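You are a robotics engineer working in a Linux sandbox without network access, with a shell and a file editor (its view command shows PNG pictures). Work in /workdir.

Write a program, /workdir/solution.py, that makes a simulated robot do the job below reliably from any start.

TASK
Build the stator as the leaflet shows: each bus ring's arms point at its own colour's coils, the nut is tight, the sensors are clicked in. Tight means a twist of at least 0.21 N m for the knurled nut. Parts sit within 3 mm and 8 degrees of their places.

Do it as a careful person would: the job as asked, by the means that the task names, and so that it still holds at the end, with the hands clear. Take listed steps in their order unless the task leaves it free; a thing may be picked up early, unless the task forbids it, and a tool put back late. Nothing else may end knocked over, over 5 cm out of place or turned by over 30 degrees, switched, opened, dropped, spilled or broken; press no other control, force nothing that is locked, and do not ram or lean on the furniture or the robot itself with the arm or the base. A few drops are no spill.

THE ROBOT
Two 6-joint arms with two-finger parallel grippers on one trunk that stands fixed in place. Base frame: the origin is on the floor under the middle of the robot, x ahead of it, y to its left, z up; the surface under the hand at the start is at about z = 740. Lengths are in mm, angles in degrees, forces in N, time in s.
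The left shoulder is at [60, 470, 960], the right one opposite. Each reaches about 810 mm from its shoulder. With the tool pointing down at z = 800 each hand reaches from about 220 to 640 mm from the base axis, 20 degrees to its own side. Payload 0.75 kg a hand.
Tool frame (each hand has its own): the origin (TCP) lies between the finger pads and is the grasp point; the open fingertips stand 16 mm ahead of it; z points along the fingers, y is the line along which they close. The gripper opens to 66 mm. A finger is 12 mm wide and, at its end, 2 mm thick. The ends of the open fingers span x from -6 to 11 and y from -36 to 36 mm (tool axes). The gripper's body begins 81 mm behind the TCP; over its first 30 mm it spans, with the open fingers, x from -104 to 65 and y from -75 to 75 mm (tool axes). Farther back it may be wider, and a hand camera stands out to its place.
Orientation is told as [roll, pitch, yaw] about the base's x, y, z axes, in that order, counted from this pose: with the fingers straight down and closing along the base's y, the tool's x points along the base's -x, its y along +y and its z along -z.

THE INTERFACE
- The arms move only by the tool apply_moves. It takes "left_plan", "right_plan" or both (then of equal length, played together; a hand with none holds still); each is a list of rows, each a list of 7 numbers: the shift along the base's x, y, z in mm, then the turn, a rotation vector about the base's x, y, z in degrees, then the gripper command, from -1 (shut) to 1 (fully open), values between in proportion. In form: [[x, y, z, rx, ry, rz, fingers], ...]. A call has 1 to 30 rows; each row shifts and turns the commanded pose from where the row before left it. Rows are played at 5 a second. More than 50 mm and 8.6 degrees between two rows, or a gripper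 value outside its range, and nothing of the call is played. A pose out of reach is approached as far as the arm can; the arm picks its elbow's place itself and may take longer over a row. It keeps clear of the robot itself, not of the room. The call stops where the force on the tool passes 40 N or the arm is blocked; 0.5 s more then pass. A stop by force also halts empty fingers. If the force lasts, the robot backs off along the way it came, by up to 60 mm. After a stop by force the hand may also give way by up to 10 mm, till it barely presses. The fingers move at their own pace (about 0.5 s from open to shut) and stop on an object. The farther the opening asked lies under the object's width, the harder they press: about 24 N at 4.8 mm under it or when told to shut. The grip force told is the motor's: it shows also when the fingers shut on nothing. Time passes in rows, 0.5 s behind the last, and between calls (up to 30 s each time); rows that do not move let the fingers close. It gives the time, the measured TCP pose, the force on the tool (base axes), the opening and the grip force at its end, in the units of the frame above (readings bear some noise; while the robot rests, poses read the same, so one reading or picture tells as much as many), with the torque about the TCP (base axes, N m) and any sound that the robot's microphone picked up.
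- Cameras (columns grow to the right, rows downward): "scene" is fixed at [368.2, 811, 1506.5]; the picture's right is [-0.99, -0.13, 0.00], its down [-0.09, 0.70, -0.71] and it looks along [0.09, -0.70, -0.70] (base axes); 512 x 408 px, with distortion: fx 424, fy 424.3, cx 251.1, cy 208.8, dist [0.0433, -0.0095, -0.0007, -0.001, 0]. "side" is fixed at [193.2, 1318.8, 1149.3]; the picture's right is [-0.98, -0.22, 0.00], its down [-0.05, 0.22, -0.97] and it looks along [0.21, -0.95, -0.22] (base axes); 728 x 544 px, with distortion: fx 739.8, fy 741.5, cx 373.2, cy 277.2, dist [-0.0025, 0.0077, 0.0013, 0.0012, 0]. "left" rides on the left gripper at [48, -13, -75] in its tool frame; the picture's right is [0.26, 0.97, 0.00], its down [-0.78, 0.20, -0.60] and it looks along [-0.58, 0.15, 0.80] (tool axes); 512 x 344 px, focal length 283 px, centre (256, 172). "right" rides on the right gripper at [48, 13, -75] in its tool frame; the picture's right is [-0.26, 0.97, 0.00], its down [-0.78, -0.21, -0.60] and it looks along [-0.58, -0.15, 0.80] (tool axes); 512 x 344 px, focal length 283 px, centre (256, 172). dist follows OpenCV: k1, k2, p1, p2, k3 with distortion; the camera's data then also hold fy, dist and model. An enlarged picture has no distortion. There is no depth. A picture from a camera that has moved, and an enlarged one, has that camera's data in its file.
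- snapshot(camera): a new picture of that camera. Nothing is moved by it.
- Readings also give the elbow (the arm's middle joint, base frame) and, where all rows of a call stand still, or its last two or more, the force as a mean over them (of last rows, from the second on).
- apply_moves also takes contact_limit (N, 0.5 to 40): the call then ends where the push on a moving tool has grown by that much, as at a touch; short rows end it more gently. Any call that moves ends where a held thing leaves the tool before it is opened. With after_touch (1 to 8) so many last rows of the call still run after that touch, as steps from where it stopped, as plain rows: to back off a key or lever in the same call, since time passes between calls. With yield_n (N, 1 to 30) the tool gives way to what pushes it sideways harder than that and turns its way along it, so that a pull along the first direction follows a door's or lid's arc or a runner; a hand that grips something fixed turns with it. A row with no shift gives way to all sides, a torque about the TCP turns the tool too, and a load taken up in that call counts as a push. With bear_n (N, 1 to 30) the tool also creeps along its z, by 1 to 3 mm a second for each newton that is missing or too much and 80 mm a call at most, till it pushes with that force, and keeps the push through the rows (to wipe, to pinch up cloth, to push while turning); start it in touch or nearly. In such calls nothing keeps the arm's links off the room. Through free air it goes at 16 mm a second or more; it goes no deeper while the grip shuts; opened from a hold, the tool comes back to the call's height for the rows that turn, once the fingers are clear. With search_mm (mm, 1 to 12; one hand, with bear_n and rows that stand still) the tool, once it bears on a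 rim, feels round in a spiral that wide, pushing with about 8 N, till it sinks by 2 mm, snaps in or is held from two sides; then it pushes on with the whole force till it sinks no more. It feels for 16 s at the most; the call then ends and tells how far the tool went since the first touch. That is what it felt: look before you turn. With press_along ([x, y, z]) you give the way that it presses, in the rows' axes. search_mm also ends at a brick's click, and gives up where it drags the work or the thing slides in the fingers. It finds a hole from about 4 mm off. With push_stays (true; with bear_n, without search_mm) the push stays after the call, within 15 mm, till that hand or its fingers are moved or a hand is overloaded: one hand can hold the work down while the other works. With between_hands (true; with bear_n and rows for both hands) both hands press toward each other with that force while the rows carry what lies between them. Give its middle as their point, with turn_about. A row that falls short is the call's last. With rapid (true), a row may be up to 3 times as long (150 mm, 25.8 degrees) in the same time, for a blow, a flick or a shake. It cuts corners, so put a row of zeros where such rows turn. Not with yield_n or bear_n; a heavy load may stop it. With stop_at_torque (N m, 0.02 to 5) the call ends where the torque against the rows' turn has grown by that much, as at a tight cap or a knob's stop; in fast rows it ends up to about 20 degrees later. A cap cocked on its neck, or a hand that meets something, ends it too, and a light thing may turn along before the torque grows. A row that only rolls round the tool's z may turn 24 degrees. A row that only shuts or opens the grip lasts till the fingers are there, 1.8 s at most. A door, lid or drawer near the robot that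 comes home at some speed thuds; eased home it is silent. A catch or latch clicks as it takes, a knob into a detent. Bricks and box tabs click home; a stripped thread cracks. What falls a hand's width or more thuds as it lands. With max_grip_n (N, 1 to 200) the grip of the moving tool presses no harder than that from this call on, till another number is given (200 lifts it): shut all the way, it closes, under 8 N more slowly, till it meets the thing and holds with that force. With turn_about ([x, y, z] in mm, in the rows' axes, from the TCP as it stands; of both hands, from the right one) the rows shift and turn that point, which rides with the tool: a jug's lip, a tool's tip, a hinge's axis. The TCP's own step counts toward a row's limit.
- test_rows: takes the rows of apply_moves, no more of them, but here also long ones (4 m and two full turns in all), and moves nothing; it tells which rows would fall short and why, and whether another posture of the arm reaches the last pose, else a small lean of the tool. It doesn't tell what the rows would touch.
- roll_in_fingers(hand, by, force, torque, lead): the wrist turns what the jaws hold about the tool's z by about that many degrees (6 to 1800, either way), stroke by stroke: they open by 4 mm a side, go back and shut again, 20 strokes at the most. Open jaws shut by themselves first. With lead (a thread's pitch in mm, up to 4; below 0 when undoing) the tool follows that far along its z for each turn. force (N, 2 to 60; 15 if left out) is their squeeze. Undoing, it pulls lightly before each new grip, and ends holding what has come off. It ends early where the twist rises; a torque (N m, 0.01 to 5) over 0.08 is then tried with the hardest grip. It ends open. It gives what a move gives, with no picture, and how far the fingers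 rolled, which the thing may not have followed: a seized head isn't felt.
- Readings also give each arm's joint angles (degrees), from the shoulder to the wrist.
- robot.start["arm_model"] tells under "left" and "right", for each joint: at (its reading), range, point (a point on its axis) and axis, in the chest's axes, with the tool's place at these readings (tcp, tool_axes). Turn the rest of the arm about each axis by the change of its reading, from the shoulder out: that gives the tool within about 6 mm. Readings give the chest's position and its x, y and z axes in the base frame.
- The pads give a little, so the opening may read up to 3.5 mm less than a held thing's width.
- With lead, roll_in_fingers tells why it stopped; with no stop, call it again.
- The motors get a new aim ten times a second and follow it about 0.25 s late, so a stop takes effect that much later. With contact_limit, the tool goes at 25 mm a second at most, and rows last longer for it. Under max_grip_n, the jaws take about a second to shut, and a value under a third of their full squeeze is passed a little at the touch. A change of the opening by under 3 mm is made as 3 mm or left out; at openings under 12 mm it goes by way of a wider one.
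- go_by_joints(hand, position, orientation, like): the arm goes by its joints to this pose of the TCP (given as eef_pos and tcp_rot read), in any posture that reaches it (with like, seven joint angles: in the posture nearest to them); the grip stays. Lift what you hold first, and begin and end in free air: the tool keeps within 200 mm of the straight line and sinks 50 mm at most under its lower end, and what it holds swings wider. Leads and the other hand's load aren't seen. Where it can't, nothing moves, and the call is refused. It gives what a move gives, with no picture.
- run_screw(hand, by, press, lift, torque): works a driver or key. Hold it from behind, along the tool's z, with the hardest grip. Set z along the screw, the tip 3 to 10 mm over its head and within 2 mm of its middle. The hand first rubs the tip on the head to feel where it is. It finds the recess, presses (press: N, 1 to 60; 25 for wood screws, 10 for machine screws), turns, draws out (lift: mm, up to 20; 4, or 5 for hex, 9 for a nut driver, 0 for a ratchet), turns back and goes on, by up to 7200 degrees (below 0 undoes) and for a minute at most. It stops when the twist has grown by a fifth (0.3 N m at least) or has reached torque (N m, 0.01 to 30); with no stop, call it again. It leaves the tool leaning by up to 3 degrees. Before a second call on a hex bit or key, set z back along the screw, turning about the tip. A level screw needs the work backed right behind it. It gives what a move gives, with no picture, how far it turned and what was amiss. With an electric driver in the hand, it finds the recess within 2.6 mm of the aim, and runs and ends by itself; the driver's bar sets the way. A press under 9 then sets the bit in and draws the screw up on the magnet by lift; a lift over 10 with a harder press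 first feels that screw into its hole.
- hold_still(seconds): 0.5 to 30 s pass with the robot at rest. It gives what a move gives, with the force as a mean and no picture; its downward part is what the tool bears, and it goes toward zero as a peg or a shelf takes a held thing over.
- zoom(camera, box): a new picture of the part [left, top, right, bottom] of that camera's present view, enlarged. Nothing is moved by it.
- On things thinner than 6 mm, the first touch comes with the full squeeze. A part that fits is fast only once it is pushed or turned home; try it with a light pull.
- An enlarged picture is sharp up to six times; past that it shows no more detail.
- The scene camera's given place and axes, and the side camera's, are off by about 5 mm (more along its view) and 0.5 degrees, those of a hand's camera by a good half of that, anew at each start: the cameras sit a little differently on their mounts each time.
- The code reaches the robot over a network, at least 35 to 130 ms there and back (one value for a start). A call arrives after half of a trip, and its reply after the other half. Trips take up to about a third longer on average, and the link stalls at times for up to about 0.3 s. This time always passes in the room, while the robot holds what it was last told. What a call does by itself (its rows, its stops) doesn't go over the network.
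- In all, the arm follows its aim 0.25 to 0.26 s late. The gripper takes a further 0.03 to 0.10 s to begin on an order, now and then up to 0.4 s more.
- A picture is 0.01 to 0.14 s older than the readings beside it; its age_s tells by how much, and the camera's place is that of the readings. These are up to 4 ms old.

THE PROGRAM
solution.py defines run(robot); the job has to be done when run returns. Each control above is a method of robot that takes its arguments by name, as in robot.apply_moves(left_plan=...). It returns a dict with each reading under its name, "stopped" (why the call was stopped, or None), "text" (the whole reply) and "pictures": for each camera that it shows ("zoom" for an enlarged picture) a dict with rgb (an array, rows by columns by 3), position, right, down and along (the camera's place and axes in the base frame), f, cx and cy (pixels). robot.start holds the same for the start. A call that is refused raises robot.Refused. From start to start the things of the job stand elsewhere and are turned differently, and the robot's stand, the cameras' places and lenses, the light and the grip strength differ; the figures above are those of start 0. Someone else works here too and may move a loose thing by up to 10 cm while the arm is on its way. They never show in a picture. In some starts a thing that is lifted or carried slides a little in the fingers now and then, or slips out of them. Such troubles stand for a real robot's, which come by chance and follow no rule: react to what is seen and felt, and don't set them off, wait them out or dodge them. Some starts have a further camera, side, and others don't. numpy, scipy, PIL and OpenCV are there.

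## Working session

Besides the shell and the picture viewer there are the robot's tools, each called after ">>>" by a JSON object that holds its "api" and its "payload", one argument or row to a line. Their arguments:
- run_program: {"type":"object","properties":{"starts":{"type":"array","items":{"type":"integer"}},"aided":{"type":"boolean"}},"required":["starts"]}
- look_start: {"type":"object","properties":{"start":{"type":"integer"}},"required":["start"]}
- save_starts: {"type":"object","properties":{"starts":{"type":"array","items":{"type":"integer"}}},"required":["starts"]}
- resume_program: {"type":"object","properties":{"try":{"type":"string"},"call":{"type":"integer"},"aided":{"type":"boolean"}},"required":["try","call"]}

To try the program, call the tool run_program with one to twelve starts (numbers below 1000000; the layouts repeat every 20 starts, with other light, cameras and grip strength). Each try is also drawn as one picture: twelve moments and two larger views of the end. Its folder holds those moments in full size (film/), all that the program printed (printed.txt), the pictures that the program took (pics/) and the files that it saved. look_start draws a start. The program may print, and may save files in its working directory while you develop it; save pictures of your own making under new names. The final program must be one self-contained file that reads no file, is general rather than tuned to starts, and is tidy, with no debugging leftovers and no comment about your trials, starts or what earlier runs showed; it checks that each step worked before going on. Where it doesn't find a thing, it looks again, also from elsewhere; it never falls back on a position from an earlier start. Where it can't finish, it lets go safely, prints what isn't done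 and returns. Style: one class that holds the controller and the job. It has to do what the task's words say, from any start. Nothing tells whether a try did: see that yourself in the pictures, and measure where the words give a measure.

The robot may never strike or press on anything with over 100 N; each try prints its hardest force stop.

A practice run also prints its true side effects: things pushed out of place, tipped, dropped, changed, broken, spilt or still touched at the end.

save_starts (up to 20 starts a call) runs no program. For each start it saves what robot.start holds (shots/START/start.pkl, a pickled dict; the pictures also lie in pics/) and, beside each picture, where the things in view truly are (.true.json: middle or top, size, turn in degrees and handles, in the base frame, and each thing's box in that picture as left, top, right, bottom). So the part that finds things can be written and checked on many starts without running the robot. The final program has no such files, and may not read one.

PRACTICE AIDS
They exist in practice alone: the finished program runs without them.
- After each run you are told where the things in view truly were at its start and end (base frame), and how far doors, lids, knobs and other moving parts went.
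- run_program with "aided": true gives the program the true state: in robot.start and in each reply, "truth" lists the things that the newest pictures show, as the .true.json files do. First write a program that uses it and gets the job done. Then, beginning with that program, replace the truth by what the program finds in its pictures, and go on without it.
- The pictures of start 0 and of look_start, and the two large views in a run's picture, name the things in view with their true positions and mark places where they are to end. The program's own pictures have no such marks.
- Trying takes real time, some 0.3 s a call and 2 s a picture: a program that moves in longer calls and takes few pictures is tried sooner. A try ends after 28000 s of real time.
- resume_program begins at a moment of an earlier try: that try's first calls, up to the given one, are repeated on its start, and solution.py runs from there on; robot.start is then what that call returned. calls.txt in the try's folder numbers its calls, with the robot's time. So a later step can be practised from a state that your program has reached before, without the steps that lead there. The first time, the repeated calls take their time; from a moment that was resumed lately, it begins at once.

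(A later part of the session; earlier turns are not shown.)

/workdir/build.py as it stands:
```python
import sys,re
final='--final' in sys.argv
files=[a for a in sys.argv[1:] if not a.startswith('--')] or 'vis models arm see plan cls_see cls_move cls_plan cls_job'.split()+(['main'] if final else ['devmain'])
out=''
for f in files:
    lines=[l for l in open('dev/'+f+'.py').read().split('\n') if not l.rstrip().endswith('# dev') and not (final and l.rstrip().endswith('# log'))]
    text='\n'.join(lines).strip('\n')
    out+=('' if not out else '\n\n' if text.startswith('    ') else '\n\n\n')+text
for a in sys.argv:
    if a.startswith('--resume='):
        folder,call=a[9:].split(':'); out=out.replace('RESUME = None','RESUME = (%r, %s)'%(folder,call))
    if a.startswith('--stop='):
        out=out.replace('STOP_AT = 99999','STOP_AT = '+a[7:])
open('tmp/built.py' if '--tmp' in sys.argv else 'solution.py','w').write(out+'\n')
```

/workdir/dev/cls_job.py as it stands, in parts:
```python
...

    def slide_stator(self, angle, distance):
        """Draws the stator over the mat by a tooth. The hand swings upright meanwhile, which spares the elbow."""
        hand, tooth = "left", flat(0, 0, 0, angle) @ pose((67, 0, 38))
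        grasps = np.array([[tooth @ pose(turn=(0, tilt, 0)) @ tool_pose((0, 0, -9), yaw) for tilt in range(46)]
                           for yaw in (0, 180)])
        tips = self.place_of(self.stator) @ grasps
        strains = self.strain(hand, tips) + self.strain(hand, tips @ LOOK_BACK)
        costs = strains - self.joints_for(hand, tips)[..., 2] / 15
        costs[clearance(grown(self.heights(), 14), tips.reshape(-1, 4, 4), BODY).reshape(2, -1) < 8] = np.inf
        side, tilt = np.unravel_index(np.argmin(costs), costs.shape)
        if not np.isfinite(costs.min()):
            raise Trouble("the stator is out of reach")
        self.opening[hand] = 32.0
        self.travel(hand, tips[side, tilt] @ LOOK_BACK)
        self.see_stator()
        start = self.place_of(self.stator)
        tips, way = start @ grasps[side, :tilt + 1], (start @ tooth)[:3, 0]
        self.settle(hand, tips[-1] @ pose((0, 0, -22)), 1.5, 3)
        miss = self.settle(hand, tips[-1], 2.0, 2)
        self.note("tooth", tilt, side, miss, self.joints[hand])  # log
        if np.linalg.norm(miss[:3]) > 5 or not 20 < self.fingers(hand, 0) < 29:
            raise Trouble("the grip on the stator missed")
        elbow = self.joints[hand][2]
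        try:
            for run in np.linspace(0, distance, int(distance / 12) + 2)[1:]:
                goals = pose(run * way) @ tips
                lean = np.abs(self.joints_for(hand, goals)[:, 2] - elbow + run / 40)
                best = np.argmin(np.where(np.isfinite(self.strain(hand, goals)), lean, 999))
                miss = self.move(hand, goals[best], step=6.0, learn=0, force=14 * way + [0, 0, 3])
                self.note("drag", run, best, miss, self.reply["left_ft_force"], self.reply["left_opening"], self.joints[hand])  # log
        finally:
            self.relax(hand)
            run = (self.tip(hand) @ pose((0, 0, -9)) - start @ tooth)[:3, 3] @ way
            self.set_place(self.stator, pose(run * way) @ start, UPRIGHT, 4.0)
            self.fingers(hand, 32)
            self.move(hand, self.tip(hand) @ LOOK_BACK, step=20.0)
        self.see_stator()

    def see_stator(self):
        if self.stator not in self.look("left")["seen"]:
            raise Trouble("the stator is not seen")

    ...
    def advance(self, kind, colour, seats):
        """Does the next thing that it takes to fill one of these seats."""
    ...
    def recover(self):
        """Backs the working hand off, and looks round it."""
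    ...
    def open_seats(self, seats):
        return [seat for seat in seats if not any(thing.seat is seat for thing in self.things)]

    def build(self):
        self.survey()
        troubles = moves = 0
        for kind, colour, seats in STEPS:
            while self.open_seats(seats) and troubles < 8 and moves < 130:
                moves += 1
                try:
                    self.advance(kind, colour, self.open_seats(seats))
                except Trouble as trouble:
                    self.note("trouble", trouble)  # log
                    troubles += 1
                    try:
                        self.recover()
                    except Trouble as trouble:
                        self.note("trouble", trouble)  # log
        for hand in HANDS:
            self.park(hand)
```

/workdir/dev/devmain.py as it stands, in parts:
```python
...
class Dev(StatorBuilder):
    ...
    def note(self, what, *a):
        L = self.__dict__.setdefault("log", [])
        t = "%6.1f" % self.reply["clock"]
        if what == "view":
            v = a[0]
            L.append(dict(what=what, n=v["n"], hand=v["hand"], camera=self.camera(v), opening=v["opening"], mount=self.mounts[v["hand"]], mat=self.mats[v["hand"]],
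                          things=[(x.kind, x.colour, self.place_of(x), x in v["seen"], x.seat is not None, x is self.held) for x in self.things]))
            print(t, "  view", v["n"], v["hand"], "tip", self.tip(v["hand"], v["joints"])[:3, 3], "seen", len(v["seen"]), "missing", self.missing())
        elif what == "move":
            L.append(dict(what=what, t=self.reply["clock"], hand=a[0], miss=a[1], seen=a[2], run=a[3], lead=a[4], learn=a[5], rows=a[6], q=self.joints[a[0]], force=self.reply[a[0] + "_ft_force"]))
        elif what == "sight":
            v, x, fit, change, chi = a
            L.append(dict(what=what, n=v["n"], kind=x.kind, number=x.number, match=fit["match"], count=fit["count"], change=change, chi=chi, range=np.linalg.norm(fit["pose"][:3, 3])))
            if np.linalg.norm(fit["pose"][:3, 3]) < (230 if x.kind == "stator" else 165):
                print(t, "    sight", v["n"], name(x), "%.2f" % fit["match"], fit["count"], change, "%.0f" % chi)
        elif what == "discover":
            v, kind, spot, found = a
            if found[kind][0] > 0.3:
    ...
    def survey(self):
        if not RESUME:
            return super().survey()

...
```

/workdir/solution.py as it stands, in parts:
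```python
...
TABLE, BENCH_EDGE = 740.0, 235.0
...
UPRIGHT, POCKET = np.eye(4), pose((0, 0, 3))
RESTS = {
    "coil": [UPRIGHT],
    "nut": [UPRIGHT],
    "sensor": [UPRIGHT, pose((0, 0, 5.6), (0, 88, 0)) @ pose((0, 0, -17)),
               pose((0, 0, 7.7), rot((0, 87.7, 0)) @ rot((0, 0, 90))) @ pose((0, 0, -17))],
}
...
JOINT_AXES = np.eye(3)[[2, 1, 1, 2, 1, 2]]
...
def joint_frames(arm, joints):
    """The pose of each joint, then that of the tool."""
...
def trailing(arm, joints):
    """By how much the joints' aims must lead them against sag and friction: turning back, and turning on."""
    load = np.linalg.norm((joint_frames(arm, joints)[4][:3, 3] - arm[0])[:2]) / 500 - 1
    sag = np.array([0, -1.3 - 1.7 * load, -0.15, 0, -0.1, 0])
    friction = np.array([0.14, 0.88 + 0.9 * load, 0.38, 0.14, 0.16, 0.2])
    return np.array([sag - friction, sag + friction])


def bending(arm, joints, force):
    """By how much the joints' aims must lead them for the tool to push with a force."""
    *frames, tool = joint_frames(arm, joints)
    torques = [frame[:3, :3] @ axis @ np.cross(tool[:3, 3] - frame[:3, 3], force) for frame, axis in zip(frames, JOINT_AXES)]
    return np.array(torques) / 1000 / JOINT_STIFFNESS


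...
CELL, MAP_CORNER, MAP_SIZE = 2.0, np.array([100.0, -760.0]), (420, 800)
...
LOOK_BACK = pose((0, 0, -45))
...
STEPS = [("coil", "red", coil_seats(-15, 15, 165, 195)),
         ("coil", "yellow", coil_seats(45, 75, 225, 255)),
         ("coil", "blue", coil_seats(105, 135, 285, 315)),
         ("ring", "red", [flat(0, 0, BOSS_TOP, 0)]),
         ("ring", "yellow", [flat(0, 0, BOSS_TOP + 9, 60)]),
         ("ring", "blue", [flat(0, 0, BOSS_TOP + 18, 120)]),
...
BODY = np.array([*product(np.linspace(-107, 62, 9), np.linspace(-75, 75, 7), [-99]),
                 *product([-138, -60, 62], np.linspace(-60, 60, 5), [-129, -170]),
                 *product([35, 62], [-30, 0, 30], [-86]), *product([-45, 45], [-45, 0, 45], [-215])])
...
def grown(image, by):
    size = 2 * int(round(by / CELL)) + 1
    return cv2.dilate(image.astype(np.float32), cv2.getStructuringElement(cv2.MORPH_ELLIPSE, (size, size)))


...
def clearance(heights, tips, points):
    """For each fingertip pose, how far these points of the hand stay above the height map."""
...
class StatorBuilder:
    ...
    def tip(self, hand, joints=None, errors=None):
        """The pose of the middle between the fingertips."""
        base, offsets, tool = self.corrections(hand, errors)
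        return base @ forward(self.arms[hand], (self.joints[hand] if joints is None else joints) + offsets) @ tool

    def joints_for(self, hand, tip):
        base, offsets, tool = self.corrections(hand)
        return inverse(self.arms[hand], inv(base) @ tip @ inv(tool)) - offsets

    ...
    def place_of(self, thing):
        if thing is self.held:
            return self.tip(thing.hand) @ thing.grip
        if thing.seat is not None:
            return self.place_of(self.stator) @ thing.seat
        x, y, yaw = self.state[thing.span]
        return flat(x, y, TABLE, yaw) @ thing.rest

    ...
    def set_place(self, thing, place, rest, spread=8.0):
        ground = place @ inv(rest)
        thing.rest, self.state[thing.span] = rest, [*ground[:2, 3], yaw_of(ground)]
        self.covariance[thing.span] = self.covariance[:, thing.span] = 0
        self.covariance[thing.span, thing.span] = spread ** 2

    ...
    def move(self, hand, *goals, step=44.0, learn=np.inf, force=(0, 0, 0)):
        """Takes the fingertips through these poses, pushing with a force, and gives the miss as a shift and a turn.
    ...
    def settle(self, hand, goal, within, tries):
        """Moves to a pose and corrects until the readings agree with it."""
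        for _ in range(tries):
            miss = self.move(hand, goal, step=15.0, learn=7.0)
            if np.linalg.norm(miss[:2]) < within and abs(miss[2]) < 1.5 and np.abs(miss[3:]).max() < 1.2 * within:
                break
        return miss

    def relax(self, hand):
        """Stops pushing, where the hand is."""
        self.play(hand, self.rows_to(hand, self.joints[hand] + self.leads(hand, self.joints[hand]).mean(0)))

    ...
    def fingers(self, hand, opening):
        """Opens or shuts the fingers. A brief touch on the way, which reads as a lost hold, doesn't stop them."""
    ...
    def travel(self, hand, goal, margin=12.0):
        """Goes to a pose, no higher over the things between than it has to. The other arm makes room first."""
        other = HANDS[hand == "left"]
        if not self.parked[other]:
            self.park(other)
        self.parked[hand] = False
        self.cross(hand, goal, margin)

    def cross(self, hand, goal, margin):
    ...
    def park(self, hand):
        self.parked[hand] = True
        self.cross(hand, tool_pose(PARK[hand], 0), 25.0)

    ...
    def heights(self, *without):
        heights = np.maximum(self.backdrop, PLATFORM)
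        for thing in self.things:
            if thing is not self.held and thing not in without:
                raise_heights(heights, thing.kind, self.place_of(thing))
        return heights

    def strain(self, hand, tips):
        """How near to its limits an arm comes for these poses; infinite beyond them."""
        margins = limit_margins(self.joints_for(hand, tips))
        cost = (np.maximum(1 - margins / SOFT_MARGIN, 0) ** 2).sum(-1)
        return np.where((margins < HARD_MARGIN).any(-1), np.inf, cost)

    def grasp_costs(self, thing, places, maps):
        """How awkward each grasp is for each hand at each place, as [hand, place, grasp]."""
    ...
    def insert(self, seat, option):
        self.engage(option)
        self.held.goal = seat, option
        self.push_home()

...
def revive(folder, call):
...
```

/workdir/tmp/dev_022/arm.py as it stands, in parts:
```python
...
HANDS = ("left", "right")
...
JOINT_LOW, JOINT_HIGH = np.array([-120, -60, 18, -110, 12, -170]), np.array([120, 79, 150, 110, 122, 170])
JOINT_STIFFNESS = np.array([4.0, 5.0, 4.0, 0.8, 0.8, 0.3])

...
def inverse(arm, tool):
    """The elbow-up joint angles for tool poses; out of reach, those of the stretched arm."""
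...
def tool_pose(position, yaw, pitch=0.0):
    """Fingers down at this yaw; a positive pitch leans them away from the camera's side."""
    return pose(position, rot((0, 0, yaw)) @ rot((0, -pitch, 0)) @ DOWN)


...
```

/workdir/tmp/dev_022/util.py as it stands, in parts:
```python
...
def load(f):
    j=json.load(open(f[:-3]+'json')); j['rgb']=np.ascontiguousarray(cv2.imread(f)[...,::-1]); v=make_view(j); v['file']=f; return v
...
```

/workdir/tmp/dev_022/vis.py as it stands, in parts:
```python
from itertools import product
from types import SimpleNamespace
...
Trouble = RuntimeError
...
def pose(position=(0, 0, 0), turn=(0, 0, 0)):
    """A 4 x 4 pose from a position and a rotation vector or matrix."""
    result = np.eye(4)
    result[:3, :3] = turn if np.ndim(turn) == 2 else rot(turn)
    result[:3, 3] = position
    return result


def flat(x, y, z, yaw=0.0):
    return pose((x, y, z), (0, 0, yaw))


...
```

>>> {"api": "run_program", "payload": {
  "starts": [0,5,14]
}}

```text
start 0: the program ran to its end; ended at 192 s after 139 calls; force stops 0; side effects: none; picture: runs/023_start0/film.png
truly, at the start (base frame, mm): stator back iron middle [528.0, 38.0, 789.0], turned -98.0 degrees; red coil middle [425.0, 252.0, 752.0], turned 91.0 degrees; red coil middle [458.0, -210.0, 752.0], turned 95.0 degrees; yellow coil middle [307.0, 183.0, 752.0], turned 138.0 degrees; yellow coil middle [379.0, -202.0, 752.0], turned -89.0 degrees; blue coil middle [528.0, 401.0, 752.0], turned -104.0 degrees; blue coil middle [369.0, -303.0, 752.0], turned 118.0 degrees; red coil middle [318.0, 298.0, 752.0], turned -95.0 degrees; red coil middle [445.0, -297.0, 752.0], turned -19.0 degrees; yellow coil middle [404.0, 340.0, 752.0], turned 170.0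 degrees; yellow coil middle [353.0, -75.0, 752.0], turned -173.0 degrees; blue coil middle [428.0, 421.0, 752.0], turned -152.0 degrees; blue coil middle [489.0, -135.0, 752.0], turned 18.0 degrees; red bus ring middle [582.0, 296.0, 744.0], turned -109.0 degrees; yellow bus ring middle [656.0, 436.0, 744.0], turned -163.0 degrees; blue bus ring middle [528.0, 196.0, 744.0], turned 92.0 degrees
truly, at the end (base frame, mm): stator back iron middle [405.0, 113.0, 789.0], turned -101.0 degrees; red coil middle [359.0, 105.0, 766.0], turned 95.0 degrees; red coil middle [480.0, 83.0, 766.0], turned -116.0 degrees; yellow coil middle [257.0, -22.0, 752.0], turned 179.0 degrees; yellow coil middle [379.0, -202.0, 752.0], turned -89.0 degrees; blue coil middle [528.0, 401.0, 752.0], turned -104.0 degrees; blue coil middle [369.0, -303.0, 752.0], turned 118.0 degrees; red coil middle [366.0, 138.0, 766.0], turned 65.0 degrees; red coil middle [445.0, -297.0, 752.0], turned -19.0 degrees; yellow coil middle [404.0, 340.0, 752.0], turned 170.0 degrees; yellow coil middle [353.0, -75.0, 752.0], turned -173.0 degrees; blue coil middle [428.0, 421.0, 752.0], turned -152.0 degrees; blue coil middle [489.0, -135.0, 752.0], turned 18.0 degrees; red bus ring middle [582.0, 296.0, 744.0], turned -109.0 degrees; yellow bus ring middle [656.0, 436.0, 744.0], turned -163.0 degrees; blue bus ring middle [582.0, 193.0, 744.0], turned 89.0 degrees
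END seated 3 pics 25 cpu 25

start 5: the program ran to its end; ended at 194 s after 136 calls; force stops 0; side effects: none; picture: runs/023_start5/film.png
truly, at the start (base frame, mm): stator back iron middle [541.0, 117.0, 789.0], turned 94.0 degrees; red coil middle [462.0, 268.0, 752.0], turned -59.0 degrees; red coil middle [469.0, -117.0, 752.0], turned 132.0 degrees; yellow coil middle [364.0, 286.0, 752.0], turned -63.0 degrees; yellow coil middle [317.0, -154.0, 752.0], turned -167.0 degrees; blue coil middle [449.0, 592.0, 752.0], turned -132.0 degrees; blue coil middle [336.0, -228.0, 752.0], turned 35.0 degrees; red coil middle [362.0, 367.0, 752.0], turned -115.0 degrees; red coil middle [424.0, -200.0, 752.0], turned 39.0 degrees; yellow coil middle [435.0, 408.0, 752.0], turned -88.0 degrees; yellow coil middle [330.0, 67.0, 752.0], turned -97.0 degrees; blue coil middle [468.0, 518.0, 752.0], turned 71.0 degrees; blue coil middle [396.0, -45.0, 752.0], turned -80.0 degrees; red bus ring middle [597.0, 409.0, 744.0], turned -77.0 degrees; yellow bus ring middle [734.0, 513.0, 744.0], turned 32.0 degrees; blue bus ring middle [608.0, 309.0, 744.0], turned -88.0 degrees
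truly, at the end (base frame, mm): stator back iron middle [413.0, 163.0, 789.0], turned 92.0 degrees; red coil middle [455.0, 181.0, 766.0], turned -73.0 degrees; red coil middle [469.0, -117.0, 752.0], turned 132.0 degrees; yellow coil middle [364.0, 286.0, 752.0], turned -63.0 degrees; yellow coil middle [317.0, -154.0, 752.0], turned -167.0 degrees; blue coil middle [449.0, 592.0, 752.0], turned -132.0 degrees; blue coil middle [336.0, -228.0, 752.0], turned 35.0 degrees; red coil middle [456.0, 148.0, 766.0], turned -103.0 degrees; red coil middle [333.0, 177.0, 766.0], turned 77.0 degrees; yellow coil middle [435.0, 408.0, 752.0], turned -88.0 degrees; yellow coil middle [284.0, 2.0, 752.0], turned -89.0 degrees; blue coil middle [468.0, 518.0, 752.0], turned 71.0 degrees; blue coil middle [396.0, -45.0, 752.0], turned -80.0 degrees; red bus ring middle [597.0, 409.0, 744.0], turned -77.0 degrees; yellow bus ring middle [734.0, 513.0, 744.0], turned 32.0 degrees; blue bus ring middle [608.0, 309.0, 744.0], turned -88.0 degrees
  95.9   TROUBLE the stator is not seen
END seated 3 pics 25 cpu 27

start 14: the program ran to its end; ended at 207 s after 134 calls; force stops 1, the hardest at 40 N; side effects: none; picture: runs/023_start14/film.png
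truly, at the start (base frame, mm): stator back iron middle [557.0, 52.0, 789.0], turned -95.0 degrees; red coil middle [477.0, 203.0, 752.0], turned -74.0 degrees; red coil middle [556.0, -103.0, 752.0], turned 106.0 degrees; yellow coil middle [324.0, 113.0, 752.0], turned -122.0 degrees; yellow coil middle [396.0, -179.0, 752.0], turned 178.0 degrees; blue coil middle [478.0, 380.0, 752.0], turned -86.0 degrees; blue coil middle [412.0, -277.0, 752.0], turned 95.0 degrees; red coil middle [297.0, 287.0, 752.0], turned 86.0 degrees; red coil middle [501.0, -199.0, 752.0], turned 78.0 degrees; yellow coil middle [419.0, 282.0, 752.0], turned 95.0 degrees; yellow coil middle [364.0, -4.0, 752.0], turned 72.0 degrees; blue coil middle [409.0, 439.0, 752.0], turned -1.0 degrees; blue coil middle [484.0, -128.0, 752.0], turned 133.0 degrees; red bus ring middle [635.0, 286.0, 744.0], turned -97.0 degrees; yellow bus ring middle [627.0, 421.0, 744.0], turned -13.0 degrees; blue bus ring middle [568.0, 210.0, 744.0], turned -87.0 degrees
truly, at the end (base frame, mm): stator back iron middle [439.0, 171.0, 789.0], turned -85.0 degrees; red coil middle [397.0, 151.0, 766.0], turned 110.0 degrees; red coil middle [556.0, -103.0, 752.0], turned 106.0 degrees; yellow coil middle [310.0, 54.0, 752.0], turned -125.0 degrees; yellow coil middle [396.0, -179.0, 752.0], turned 178.0 degrees; blue coil middle [478.0, 380.0, 752.0], turned -86.0 degrees; blue coil middle [412.0, -277.0, 752.0], turned 95.0 degrees; red coil middle [394.0, 184.0, 766.0], turned 80.0 degrees; red coil middle [501.0, -199.0, 752.0], turned 78.0 degrees; yellow coil middle [396.0, 347.0, 752.0], turned -89.0 degrees; yellow coil middle [364.0, -4.0, 752.0], turned 72.0 degrees; blue coil middle [409.0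, 439.0, 752.0], turned -1.0 degrees; blue coil middle [484.0, -128.0, 752.0], turned 133.0 degrees; red bus ring middle [635.0, 286.0, 744.0], turned -97.0 degrees; yellow bus ring middle [627.0, 421.0, 744.0], turned -13.0 degrees; blue bus ring middle [285.0, -134.0, 744.0], turned -179.0 degrees
 141.0   TROUBLE stopped in row 3 (left hand): the force on the tool passed its limit at 40 N (the readings ar
END seated 2 pics 25 cpu 31
```

```bash
cd /workdir; for s in 0 5 14; do echo == $s; grep -A4 "tooth\|drag" runs/023_start$s/out.txt | grep -v "^--" | cut -c1-170 | head -24; done
```

```text
== 0
  75.6     tooth 33 0 [-0.7 -0.4 -0.2 -0.1 -0.   0.2] [-49.2  53.8  75.6  35.4  23.  123.7]
  77.8     drag 11.4 29 [ 3.3  2.3 -0.4  0.4  0.1 -0.2] [21.6, -16.8, -16.4] 25.6 [-48.6  53.2  74.8  26.1  26.9 133.3]
  79.2     drag 22.9 25 [ 3.9  5.5 -0.6  0.7  0.3  0.1] [25.4, -22.0, -14.6] 25.8 [-48.3  52.5  74.5  20.1  31.1 138.9]
  80.5     drag 34.3 21 [ 5.8  7.2 -0.7  0.6  0.4  0.6] [21.3, -13.7, -16.2] 26.0 [-47.9  52.2  73.9  15.1  35.2 143. ]
  81.9     drag 45.7 18 [ 7.3  9.1 -0.6  0.6  0.4  0.9] [26.7, -20.6, -14.5] 26.0 [-47.8  51.6  74.2  12.4  38.1 145. ]
  83.2     drag 57.1 14 [ 8.  10.5 -0.5  0.7  0.5  1.1] [20.0, -11.7, -16.5] 26.2 [-47.4  51.4  73.4   8.9  42.5 147.9]
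  84.6     drag 68.6 11 [ 7.6 12.6 -0.6  0.7  0.8  1.2] [26.3, -17.7, -13.1] 26.2 [-47.2  50.9  73.9   6.4  45.4 149.7]
  86.0     drag 80.0 7 [11.  12.2 -0.4  0.6  0.4  1.3] [13.5, -3.6, -5.4] 26.5 [-46.9  51.3  72.6   4.1  49.5 151.5]
  87.5     drag 91.4 4 [ 9.8 14.7 -0.2  0.6  0.9  1.5] [29.6, -19.5, -13.8] 26.7 [-46.7  50.8  73.2   2.1  52.4 152.7]
  89.1     drag 102.9 0 [11.2 14.5 -0.   0.5  0.7  1.6] [11.9, -1.3, -6.5] 26.9 [-46.4  51.2  72.2   0.1  56.4 154. ]
  90.8     drag 114.3 0 [13.1 15.5  0.2  0.6  0.9  2. ] [30.4, -19.1, -12.7] 26.9 [-46.6  49.7  75.1   0.   55.2 153.5]
  92.4     drag 125.7 0 [14.5 16.   0.4  0.5  0.8  2.4] [29.5, -17.9, -11.7] 27.1 [-47.   48.1  78.3  -0.1  53.5 152.7]
  94.2     drag 137.1 0 [15.9 16.8  1.3  0.8  0.6  2.9] [30.2, -17.6, -12.6] 27.1 [-47.5  46.5  81.1   0.3  52.3 151.4]
  96.0     drag 148.6 0 [17.4 17.4  1.7  0.6  0.7  3. ] [28.9, -15.3, -11.3] 27.3 [-47.9  44.9  84.1   0.1  50.8 151.2]
  97.7     drag 160.0 0 [17.3 18.2  3.   0.6  0.4  3.8] [23.9, -10.4, -6.9] 27.7 [-48.5  43.1  87.2   0.4  49.3 149.6]
 100.6     sight 14 stator#0 0.72 747 [-12.7 -17.3   0.1  -0.1  -0.1  -2.1] 26
 100.6   view 14 left tip [353.7 143.3 817.3] seen 2 missing []
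 100.6 call 72
 100.6 HOP red coil#1 [315. 299. 740.] left cost 0.00 grasp 5 42 tilt 0 -> ('seat', array([ 61., -16.,  14.]))
== 5
  69.4     tooth 44 0 [ 0.2 -0.9  0.2 -0.1 -0.  -0.1] [-51.2  47.3  96.4  89.5  26.   63.3]
  71.6     drag 11.5 39 [ 6.9  3.3  0.1  0.2 -0.2 -0.7] [19.3, -9.3, -10.1] 25.2 [-49.9  45.7  96.2  76.3  23.5  77.6]
  73.0     drag 23.1 35 [ 8.9  7.6 -0.3  0.7 -0.4 -0.3] [25.8, -15.1, -10.7] 25.3 [-49.6  44.4  96.5  64.6  23.6  88.9]
  74.6     drag 34.6 30 [10.8  9.2 -0.8  0.6 -0.5  0.4] [19.6, -8.4, -12.7] 25.3 [-49.2  43.5  95.6  49.4  25.  103.1]
  76.3     drag 46.2 26 [11.2 12.  -0.9  0.6 -0.3  0.7] [23.6, -10.9, -11.2] 25.4 [-48.8  42.5  95.6  39.1  26.6 112.7]
  78.0     drag 57.7 22 [12.4 13.9 -1.1  0.9 -0.1  1.1] [20.8, -6.9, -9.7] 25.4 [-48.4  41.9  95.   29.9  29.5 121.2]
  79.9     drag 69.2 19 [12.  16.8 -1.   1.2 -0.1  1.3] [26.4, -11.9, -10.7] 25.4 [-48.4  41.   95.7  25.   31.6 125.4]
  81.7     drag 80.8 15 [12.1 17.6 -0.9  1.2 -0.1  1.7] [19.8, -2.6, -7.7] 25.6 [-48.1  40.6  95.2  18.5  34.7 130.9]
  83.5     drag 92.3 11 [11.1 18.2 -1.2  1.2  0.3  2.3] [18.6, -3.0, -8.8] 25.6 [-47.8  40.4  94.7  12.7  38.2 135.4]
  85.4     drag 103.8 8 [12.1 17.9 -0.8  1.1  0.5  2.6] [20.2, -3.9, -16.5] 25.6 [-47.7  40.2  94.6   9.   40.7 138. ]
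  87.2     drag 115.4 4 [13.8 18.5 -0.8  1.3  0.2  2.8] [15.4, 1.9, -6.8] 25.6 [-47.3  40.3  93.9   5.3  44.  141. ]
  89.0     drag 126.9 1 [13.9 18.6 -0.3  1.1  0.4  3. ] [19.0, -1.7, -17.0] 25.1 [-47.1  40.1  94.1   2.1  46.3 143.2]
  90.8     drag 138.5 0 [17.  19.7  0.1  0.9  0.5  3.2] [26.9, -11.2, -14.0] 25.0 [-47.2  39.3  95.5   1.1  46.4 143.6]
  92.9     drag 150.0 0 [20.6 22.   0.5  0.8  0.5  3.2] [29.8, -9.4, -13.1] 25.0 [-47.6  38.   97.8   1.   45.3 143.4]
  95.9     sight 13 stator#7 0.14 732 [-4.9 17.9 -7.2  1.2  0.2  1.8] 77
  95.9   view 13 left tip [330.  173.5 818.4] seen 1 missing []
  95.9   TROUBLE the stator is not seen
 102.8     discover 14 coil [279.  -5.] 0.62 yellow [0.62, 1.0, 0.0, 1.0, 0.76]
== 14
 124.3     tooth 30 0 [ 0.8  0.6  0.5 -0.  -0.1  0.1] [ -37.1   55.    71.6  -10.9   23.3 -150.4]
 126.3     drag 11.3 26 [-3.4 -1.7  0.2  0.2  1.2  0.3] [16.8, -14.6, -12.7] 25.2 [ -37.5   54.6   70.5   -7.1   29.6 -154.8]
 127.5     drag 22.7 22 [-5.2 -2.6  0.1  0.1  1.   0.5] [21.9, -19.5, -13.0] 25.2 [ -37.8   54.    70.4   -4.3   33.8 -157.6]
 128.7     drag 34.0 19 [-6.1 -4.3 -0.2  0.1  1.1  0.5] [24.3, -23.0, -12.7] 25.5 [ -37.9   53.5   70.6   -2.7   37.  -159. ]
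 129.9     drag 45.3 15 [-8.8 -3.7 -0.2  0.4  1.5  0.3] [11.5, -13.7, -14.6] 25.5 [ -38.1   53.4   69.8   -0.8   42.3 -160.5]
 131.1     drag 56.7 12 [-9.1 -4.9  0.1  0.4  1.4  0.2] [20.8, -22.1, -12.3] 25.5 [ -38.2   53.    70.     0.4   45.3 -161.4]
 132.2     drag 68.0 9 [-10.4  -4.9   0.2   0.5   1.6  -0.1] [18.3, -19.1, -11.3] 25.5 [ -38.3   52.7   70.2    1.4   48.6 -161.8]
 133.4     drag 79.3 5 [-10.   -6.2   0.4   0.6   1.2  -0.5] [6.3, -10.4, 0.7] 25.5 [ -38.6   53.    69.1    2.8   52.9 -162.5]
 134.8     drag 90.7 2 [-11.7  -5.8   0.6   0.5   1.4  -0.8] [17.1, -20.6, -16.1] 25.5 [ -38.6   52.7   69.5    3.5   55.8 -162.5]
 136.2     drag 102.0 0 [-10.   -9.2   0.6   0.1   1.   -0.7] [24.1, -25.3, -14.6] 25.5 [ -38.6   52.2   70.4    3.9   56.8 -162.9]
 141.0   TROUBLE stopped in row 3 (left hand): the force on the tool passed its limit at 40 N (the readings are from after the stop); the commanded pose is now the measur
 149.5   view 17 left tip [354.7 299.9 941.3] seen 7 missing []
 149.5 call 86
 149.5     way [315  60] []
 155.0     tooth 20 1 [-0.8  0.6 -0.1  0.2  0.2  0.2] [-37.4  42.5  92.5  -1.4  23.9  15.6]
 157.2     drag 10.0 17 [-2.5 -0.8  0.1  0.2  0.9  0.2] [19.0, -16.8, -8.4] 25.8 [-37.5  42.3  91.9  -0.6  28.3  14.6]
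 158.4     drag 20.0 14 [-4.8 -1.2 -0.1  0.2  1.3  0.5] [23.6, -20.3, -6.6] 25.8 [-37.7  41.9  91.8   0.2  31.9  13.4]
 159.5     drag 30.0 11 [-7.1 -0.1  0.1  0.3  1.5  0.4] [19.9, -18.8, -4.9] 26.0 [-37.7  41.5  92.    1.   35.3  12.7]
 160.5     drag 40.0 8 [-5.3 -2.  -0.   0.3  1.   0.4] [12.6, -12.7, -5.0] 26.0 [-37.9  41.6  91.5   2.1  38.2  11.7]
 161.7     drag 50.0 5 [-6.9 -1.1  0.2  0.6  1.4 -0.3] [14.8, -14.9, -10.3] 26.0 [-37.9  41.6  91.3   2.7  42.   11.9]
 162.9     drag 60.0 2 [-6.5 -1.5  0.7  0.5  1.1 -0.3] [8.7, -10.6, -0.1] 26.0 [-38.   41.6  91.1   3.4  45.   11.4]
 166.2     sight 19 stator#0 0.68 1146 [-0.1  0.9  0.3  0.  -0.1  3.5] 2
 166.2   view 19 left tip [402.8 210.4 813.9] seen 1 missing []
 166.2 call 101
```

```bash
cd /workdir; cat > tmp/f3.py <<'E'
import sys; sys.path.insert(0,'.')
from solution import *
B=revive('022_start0',19); arm=B.arms['left']
np.set_printoptions(precision=2)
for run in ('023_start0','023_start5','023_start14','022_start15','022_start2'):
    D=pickle.load(open(f'runs/{run}/log.pkl','rb'))
    M=[m for m in D['log'] if m['what']=='move' and m['hand']=='left']
    X=[];Y=[]
    for m in M:
        *fr,tool=joint_frames(arm,m['q'])
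        tau=np.array([f[:3,:3]@a@np.cross(tool[:3,3]-f[:3,3],-np.array(m['force'])) for f,a in zip(fr,JOINT_AXES)])/1000
        X.append(tau); Y.append(m['seen']-trailing(arm,m['q']).mean(0))
    X,Y=np.array(X),np.array(Y)
    free=np.array([m['learn']>0 for m in M])
    print(run,len(M),[ (round(np.polyfit(Y[free,j],X[free,j],1)[0],2), round(np.corrcoef(Y[free,j],X[free,j])[0,1],2)) for j in range(5)])
    if run.startswith('023'):
        for m,x,y in zip(M,X,Y):
            if np.linalg.norm(m['force'][:2])>24:
                b=bending(arm,m['q'],-np.array(m['force']))
                print('  tau',x[:5],'aim-q-sag (no bend)',y[:5])
E
python3 tmp/f3.py | cut -c1-200 | head -50
```

```text
023_start0 72 [(np.float64(0.22), np.float64(0.09)), (np.float64(0.82), np.float64(0.44)), (np.float64(4.15), np.float64(0.89)), (np.float64(-0.08), np.float64(-0.12)), (np.float64(-1.52), np.float64(
  tau [-1.84 -4.66  4.28 -0.56  3.01] aim-q-sag (no bend) [-0.55 -1.03 -0.39  0.25 -0.13]
  tau [-1.25 -2.35  7.4  -0.72  4.75] aim-q-sag (no bend) [-0.73 -0.95  0.42 -0.03 -0.49]
  tau [-2.92 -4.65  3.85 -0.78  3.3 ] aim-q-sag (no bend) [-1.04 -1.02 -0.43 -0.09 -0.55]
  tau [-2.32 -2.04  7.75 -0.91  5.34] aim-q-sag (no bend) [-1.28 -1.01  0.51 -0.3  -0.64]
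  tau [-3.29 -1.41  7.65 -1.14  5.5 ] aim-q-sag (no bend) [-1.73 -0.86  0.22 -0.04 -0.85]
  tau [-3.86 -0.88  9.06 -1.33  6.67] aim-q-sag (no bend) [-2.16 -0.84  0.16 -0.11 -0.84]
  tau [-4.31 -0.06  9.77 -1.47  6.94] aim-q-sag (no bend) [-2.61 -1.04  0.61  0.27 -1.49]
  tau [-4.41  0.26  9.71 -1.5   6.63] aim-q-sag (no bend) [-2.84 -0.97  0.57  0.32 -1.37]
  tau [-4.75 -0.04  9.78 -1.65  6.65] aim-q-sag (no bend) [-2.94 -0.91  0.7  -0.08 -1.6 ]
  tau [-5.01  0.2   9.3  -1.73  6.13] aim-q-sag (no bend) [-3.28 -0.83  0.67 -0.25 -1.54]
  tau [-4.81  1.01  7.72 -1.68  4.7 ] aim-q-sag (no bend) [-3.31 -0.45  0.31 -0.1  -1.42]
023_start5 69 [(np.float64(0.13), np.float64(0.09)), (np.float64(1.02), np.float64(0.51)), (np.float64(2.33), np.float64(0.51)), (np.float64(0.13), np.float64(0.26)), (np.float64(0.31), np.float64(0.0
  tau [-2.83 -0.24  8.21 -1.43  1.64] aim-q-sag (no bend) [-1.53 -1.15  0.34 -0.86  0.65]
  tau [-3.68 -1.11  6.56 -1.31  2.39] aim-q-sag (no bend) [-1.97 -1.14 -0.27 -0.5   0.36]
  tau [-4.22 -0.2   8.04 -1.65  3.69] aim-q-sag (no bend) [-2.3  -1.01  0.05 -0.63 -0.34]
  tau [-4.82 -1.02  7.96 -1.78  5.32] aim-q-sag (no bend) [-3.61 -1.    0.34 -0.06 -1.17]
  tau [-6.1  -0.46  8.53 -2.25  5.41] aim-q-sag (no bend) [-4.33 -0.91  0.33  0.06 -1.17]
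023_start14 72 [(np.float64(0.16), np.float64(0.06)), (np.float64(1.17), np.float64(0.58)), (np.float64(4.35), np.float64(0.89)), (np.float64(0.12), np.float64(0.26)), (np.float64(-1.04), np.float64(-
  tau [ 0.9  -2.28  6.2   0.27  4.43] aim-q-sag (no bend) [ 0.56 -0.9   0.13  0.09 -0.61]
  tau [ 1.61 -1.26  7.92  0.43  5.45] aim-q-sag (no bend) [ 0.76 -1.02  0.42  0.18 -0.71]
  tau [ 2.44 -1.36  7.17  0.63  5.37] aim-q-sag (no bend) [ 1.01 -0.97  0.37  0.28 -1.2 ]
  tau [ 2.01 -1.36  6.25  0.53  4.85] aim-q-sag (no bend) [ 1.08 -0.96  0.33  0.37 -1.39]
  tau [ 3.01 -3.55  5.23  0.89  5.16] aim-q-sag (no bend) [ 1.29 -0.84  0.06  0.4  -1.12]
  tau [ 2.74 -1.22  8.79  0.71  6.92] aim-q-sag (no bend) [ 1.45 -1.07  0.45  0.55 -1.16]
  tau [0.82 0.33 7.79 0.18 4.31] aim-q-sag (no bend) [ 0.29 -0.68 -0.17  0.32 -1.05]
  tau [ 0.79  2.28 10.71  0.17  5.69] aim-q-sag (no bend) [ 0.39 -0.64  0.39  0.65 -1.25]
  tau [1.29 2.48 9.71 0.28 5.16] aim-q-sag (no bend) [ 0.45 -0.43 -0.03  0.72 -1.29]
022_start15 291 [(np.float64(0.26), np.float64(0.16)), (np.float64(1.1), np.float64(0.54)), (np.float64(2.53), np.float64(0.64)), (np.float64(0.02), np.float64(0.04)), (np.float64(-0.65), np.float64(-
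022_start2 328 [(np.float64(0.34), np.float64(0.19)), (np.float64(1.08), np.float64(0.54)), (np.float64(3.02), np.float64(0.76)), (np.float64(-0.02), np.float64(-0.03)), (np.float64(-1.45), np.float64
```

```bash
cd /workdir; python3 - <<'E'
p='dev/cls_job.py'; s=open(p).read()
a=s.index('    def slide_stator'); b=s.index('    def see_stator')
s=s[:a]+'''    def slide_stator(self, angle, distance):
        """Draws the stator over the mat by a tooth, as far as swinging the hand upright takes it."""
        hand, tooth, tilts = "left", flat(0, 0, 0, angle) @ pose((67, 0, 38)), np.arange(-4, 46, 0.25)
        grasps = np.array([[tooth @ pose(turn=(0, tilt, 0)) @ tool_pose((0, 0, -9), yaw) for tilt in tilts]
                           for yaw in (0, 180)])
        tips = self.place_of(self.stator) @ grasps
        costs = self.strain(hand, tips) + self.strain(hand, tips @ LOOK_BACK) - self.joints_for(hand, tips)[..., 2] / 15
        costs[clearance(grown(self.heights(), 14), tips.reshape(-1, 4, 4), BODY).reshape(2, -1) < 8] = np.inf
        if not np.isfinite(costs.min()):
            raise Trouble("the stator is out of reach")
        side, first = np.unravel_index(np.argmin(costs), costs.shape)
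        self.opening[hand] = 32.0
        self.travel(hand, tips[side, first] @ LOOK_BACK)
        self.see_stator()
        start = self.place_of(self.stator)
        tips, way = start @ grasps[side, :first + 1], (start @ tooth)[:3, 0]
        self.settle(hand, tips[-1] @ pose((0, 0, -22)), 1.5, 3)
        miss = self.settle(hand, tips[-1], 2.0, 2)
        self.note("tooth", tilts[first], side, miss, self.joints[hand])  # log
        if np.linalg.norm(miss[:3]) > 5 or not 20 < self.fingers(hand, 0) < 29:
            raise Trouble("the grip on the stator missed")
        goals = []
        for run in np.arange(15, distance + 22, 15):
            options = pose(run * way) @ tips
            elbows = np.abs(self.joints_for(hand, options)[:, 2] - self.joints[hand][2] + run / 20)
            best = np.argmin(np.where(np.isfinite(self.strain(hand, options)), elbows, np.inf))
            if elbows[best] > 2 and goals:
                break
            goals.append(options[best])
        try:
            miss = self.move(hand, *goals, step=6.0, learn=0, force=15 * way + [0, 0, 3])
            self.note("drag", len(goals), miss, self.reply["left_ft_force"], self.reply["left_opening"], self.joints[hand])  # log
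        finally:
            self.relax(hand)
            shift = (self.tip(hand) @ pose((0, 0, -9)) - start @ tooth)[:3, 3]
            self.set_place(self.stator, pose(shift) @ start, UPRIGHT, 5.0)
            self.fingers(hand, 32)
            self.move(hand, self.tip(hand) @ LOOK_BACK, step=20.0)
        self.see_stator()

'''+s[b:]
a=s.index('    def build(self)')
s=s[:a]+'''    def fill_one(self, kind, colour, seats):
        """Works until one of these seats is filled. Tells whether it got there."""
        troubles = 0
        for _ in range(30):
            try:
                self.advance(kind, colour, seats)
            except Trouble as trouble:
                self.note("trouble", trouble)  # log
                troubles += 1
                with suppress(Trouble):
                    self.recover()
            if len(self.open_seats(seats)) < len(seats):
                return True
            if troubles > 6:
                break
        return False

    def build(self):
        self.survey()
        for kind, colour, seats in STEPS:
            while self.open_seats(seats):
                if not self.fill_one(kind, colour, self.open_seats(seats)):
                    return
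        for hand in HANDS:
            self.park(hand)
'''
open(p,'w').write(s)
p='dev/vis.py'; s=open(p).read()
s=s.replace("from itertools import product","from contextlib import suppress\nfrom itertools import product")
open(p,'w').write(s)
p='dev/arm.py'; s=open(p).read()
s=s.replace("np.array([4.0, 5.0, 4.0, 0.8","np.array([1.4, 5.0, 4.0, 0.8")
open(p,'w').write(s)
p='dev/devmain.py'; s=open(p).read()
s=s.replace('force=self.reply[a[0] + "_ft_force"]))','force=self.reply[a[0] + "_ft_force"], torque=self.reply[a[0] + "_torque"], command=inverse(self.arms[a[0]], self.command[a[0]])))')
open(p,'w').write(s)
E
python3 build.py; cat > tmp/f4.py <<'E'
import sys; sys.path.insert(0,'.')
from solution import *
B=revive('022_start2',743)
z=np.zeros(MAP_SIZE,np.float32); maps=(z,z)
for kind in ('sensor','coil','ring','washer','nut'):
  for rest in RESTS.get(kind,[UPRIGHT]):
    row=[]
    for d in (560,600,630,660,690,720,750,780):
        places=np.array([flat(60+d*np.cos(.6),-470+d*np.sin(.6),TABLE,y)@rest for y in range(0,360,5)])
        c=B.grasp_costs(SimpleNamespace(kind=kind),places,maps)[1].min(1)
        row.append('%d:%3d%%'%(d,100*np.isfinite(c).mean()))
    print(kind,*row)
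E
python3 tmp/f4.py
```

```text
sensor 560:100% 600:100% 630:100% 660:100% 690: 83% 720: 29% 750:  0% 780:  0%
sensor 560:100% 600:100% 630:100% 660:100% 690: 77% 720: 15% 750:  0% 780:  0%
sensor 560:100% 600:100% 630:100% 660:100% 690: 76% 720:  9% 750:  0% 780:  0%
coil 560:100% 600:100% 630:100% 660:100% 690: 80% 720: 11% 750:  0% 780:  0%
ring 560:100% 600:100% 630:100% 660:100% 690: 86% 720: 22% 750:  0% 780:  0%
washer 560:100% 600:100% 630:100% 660:100% 690:100% 720: 16% 750:  0% 780:  0%
nut 560:100% 600:100% 630:100% 660:100% 690:100% 720:  0% 750:  0% 780:  0%
```

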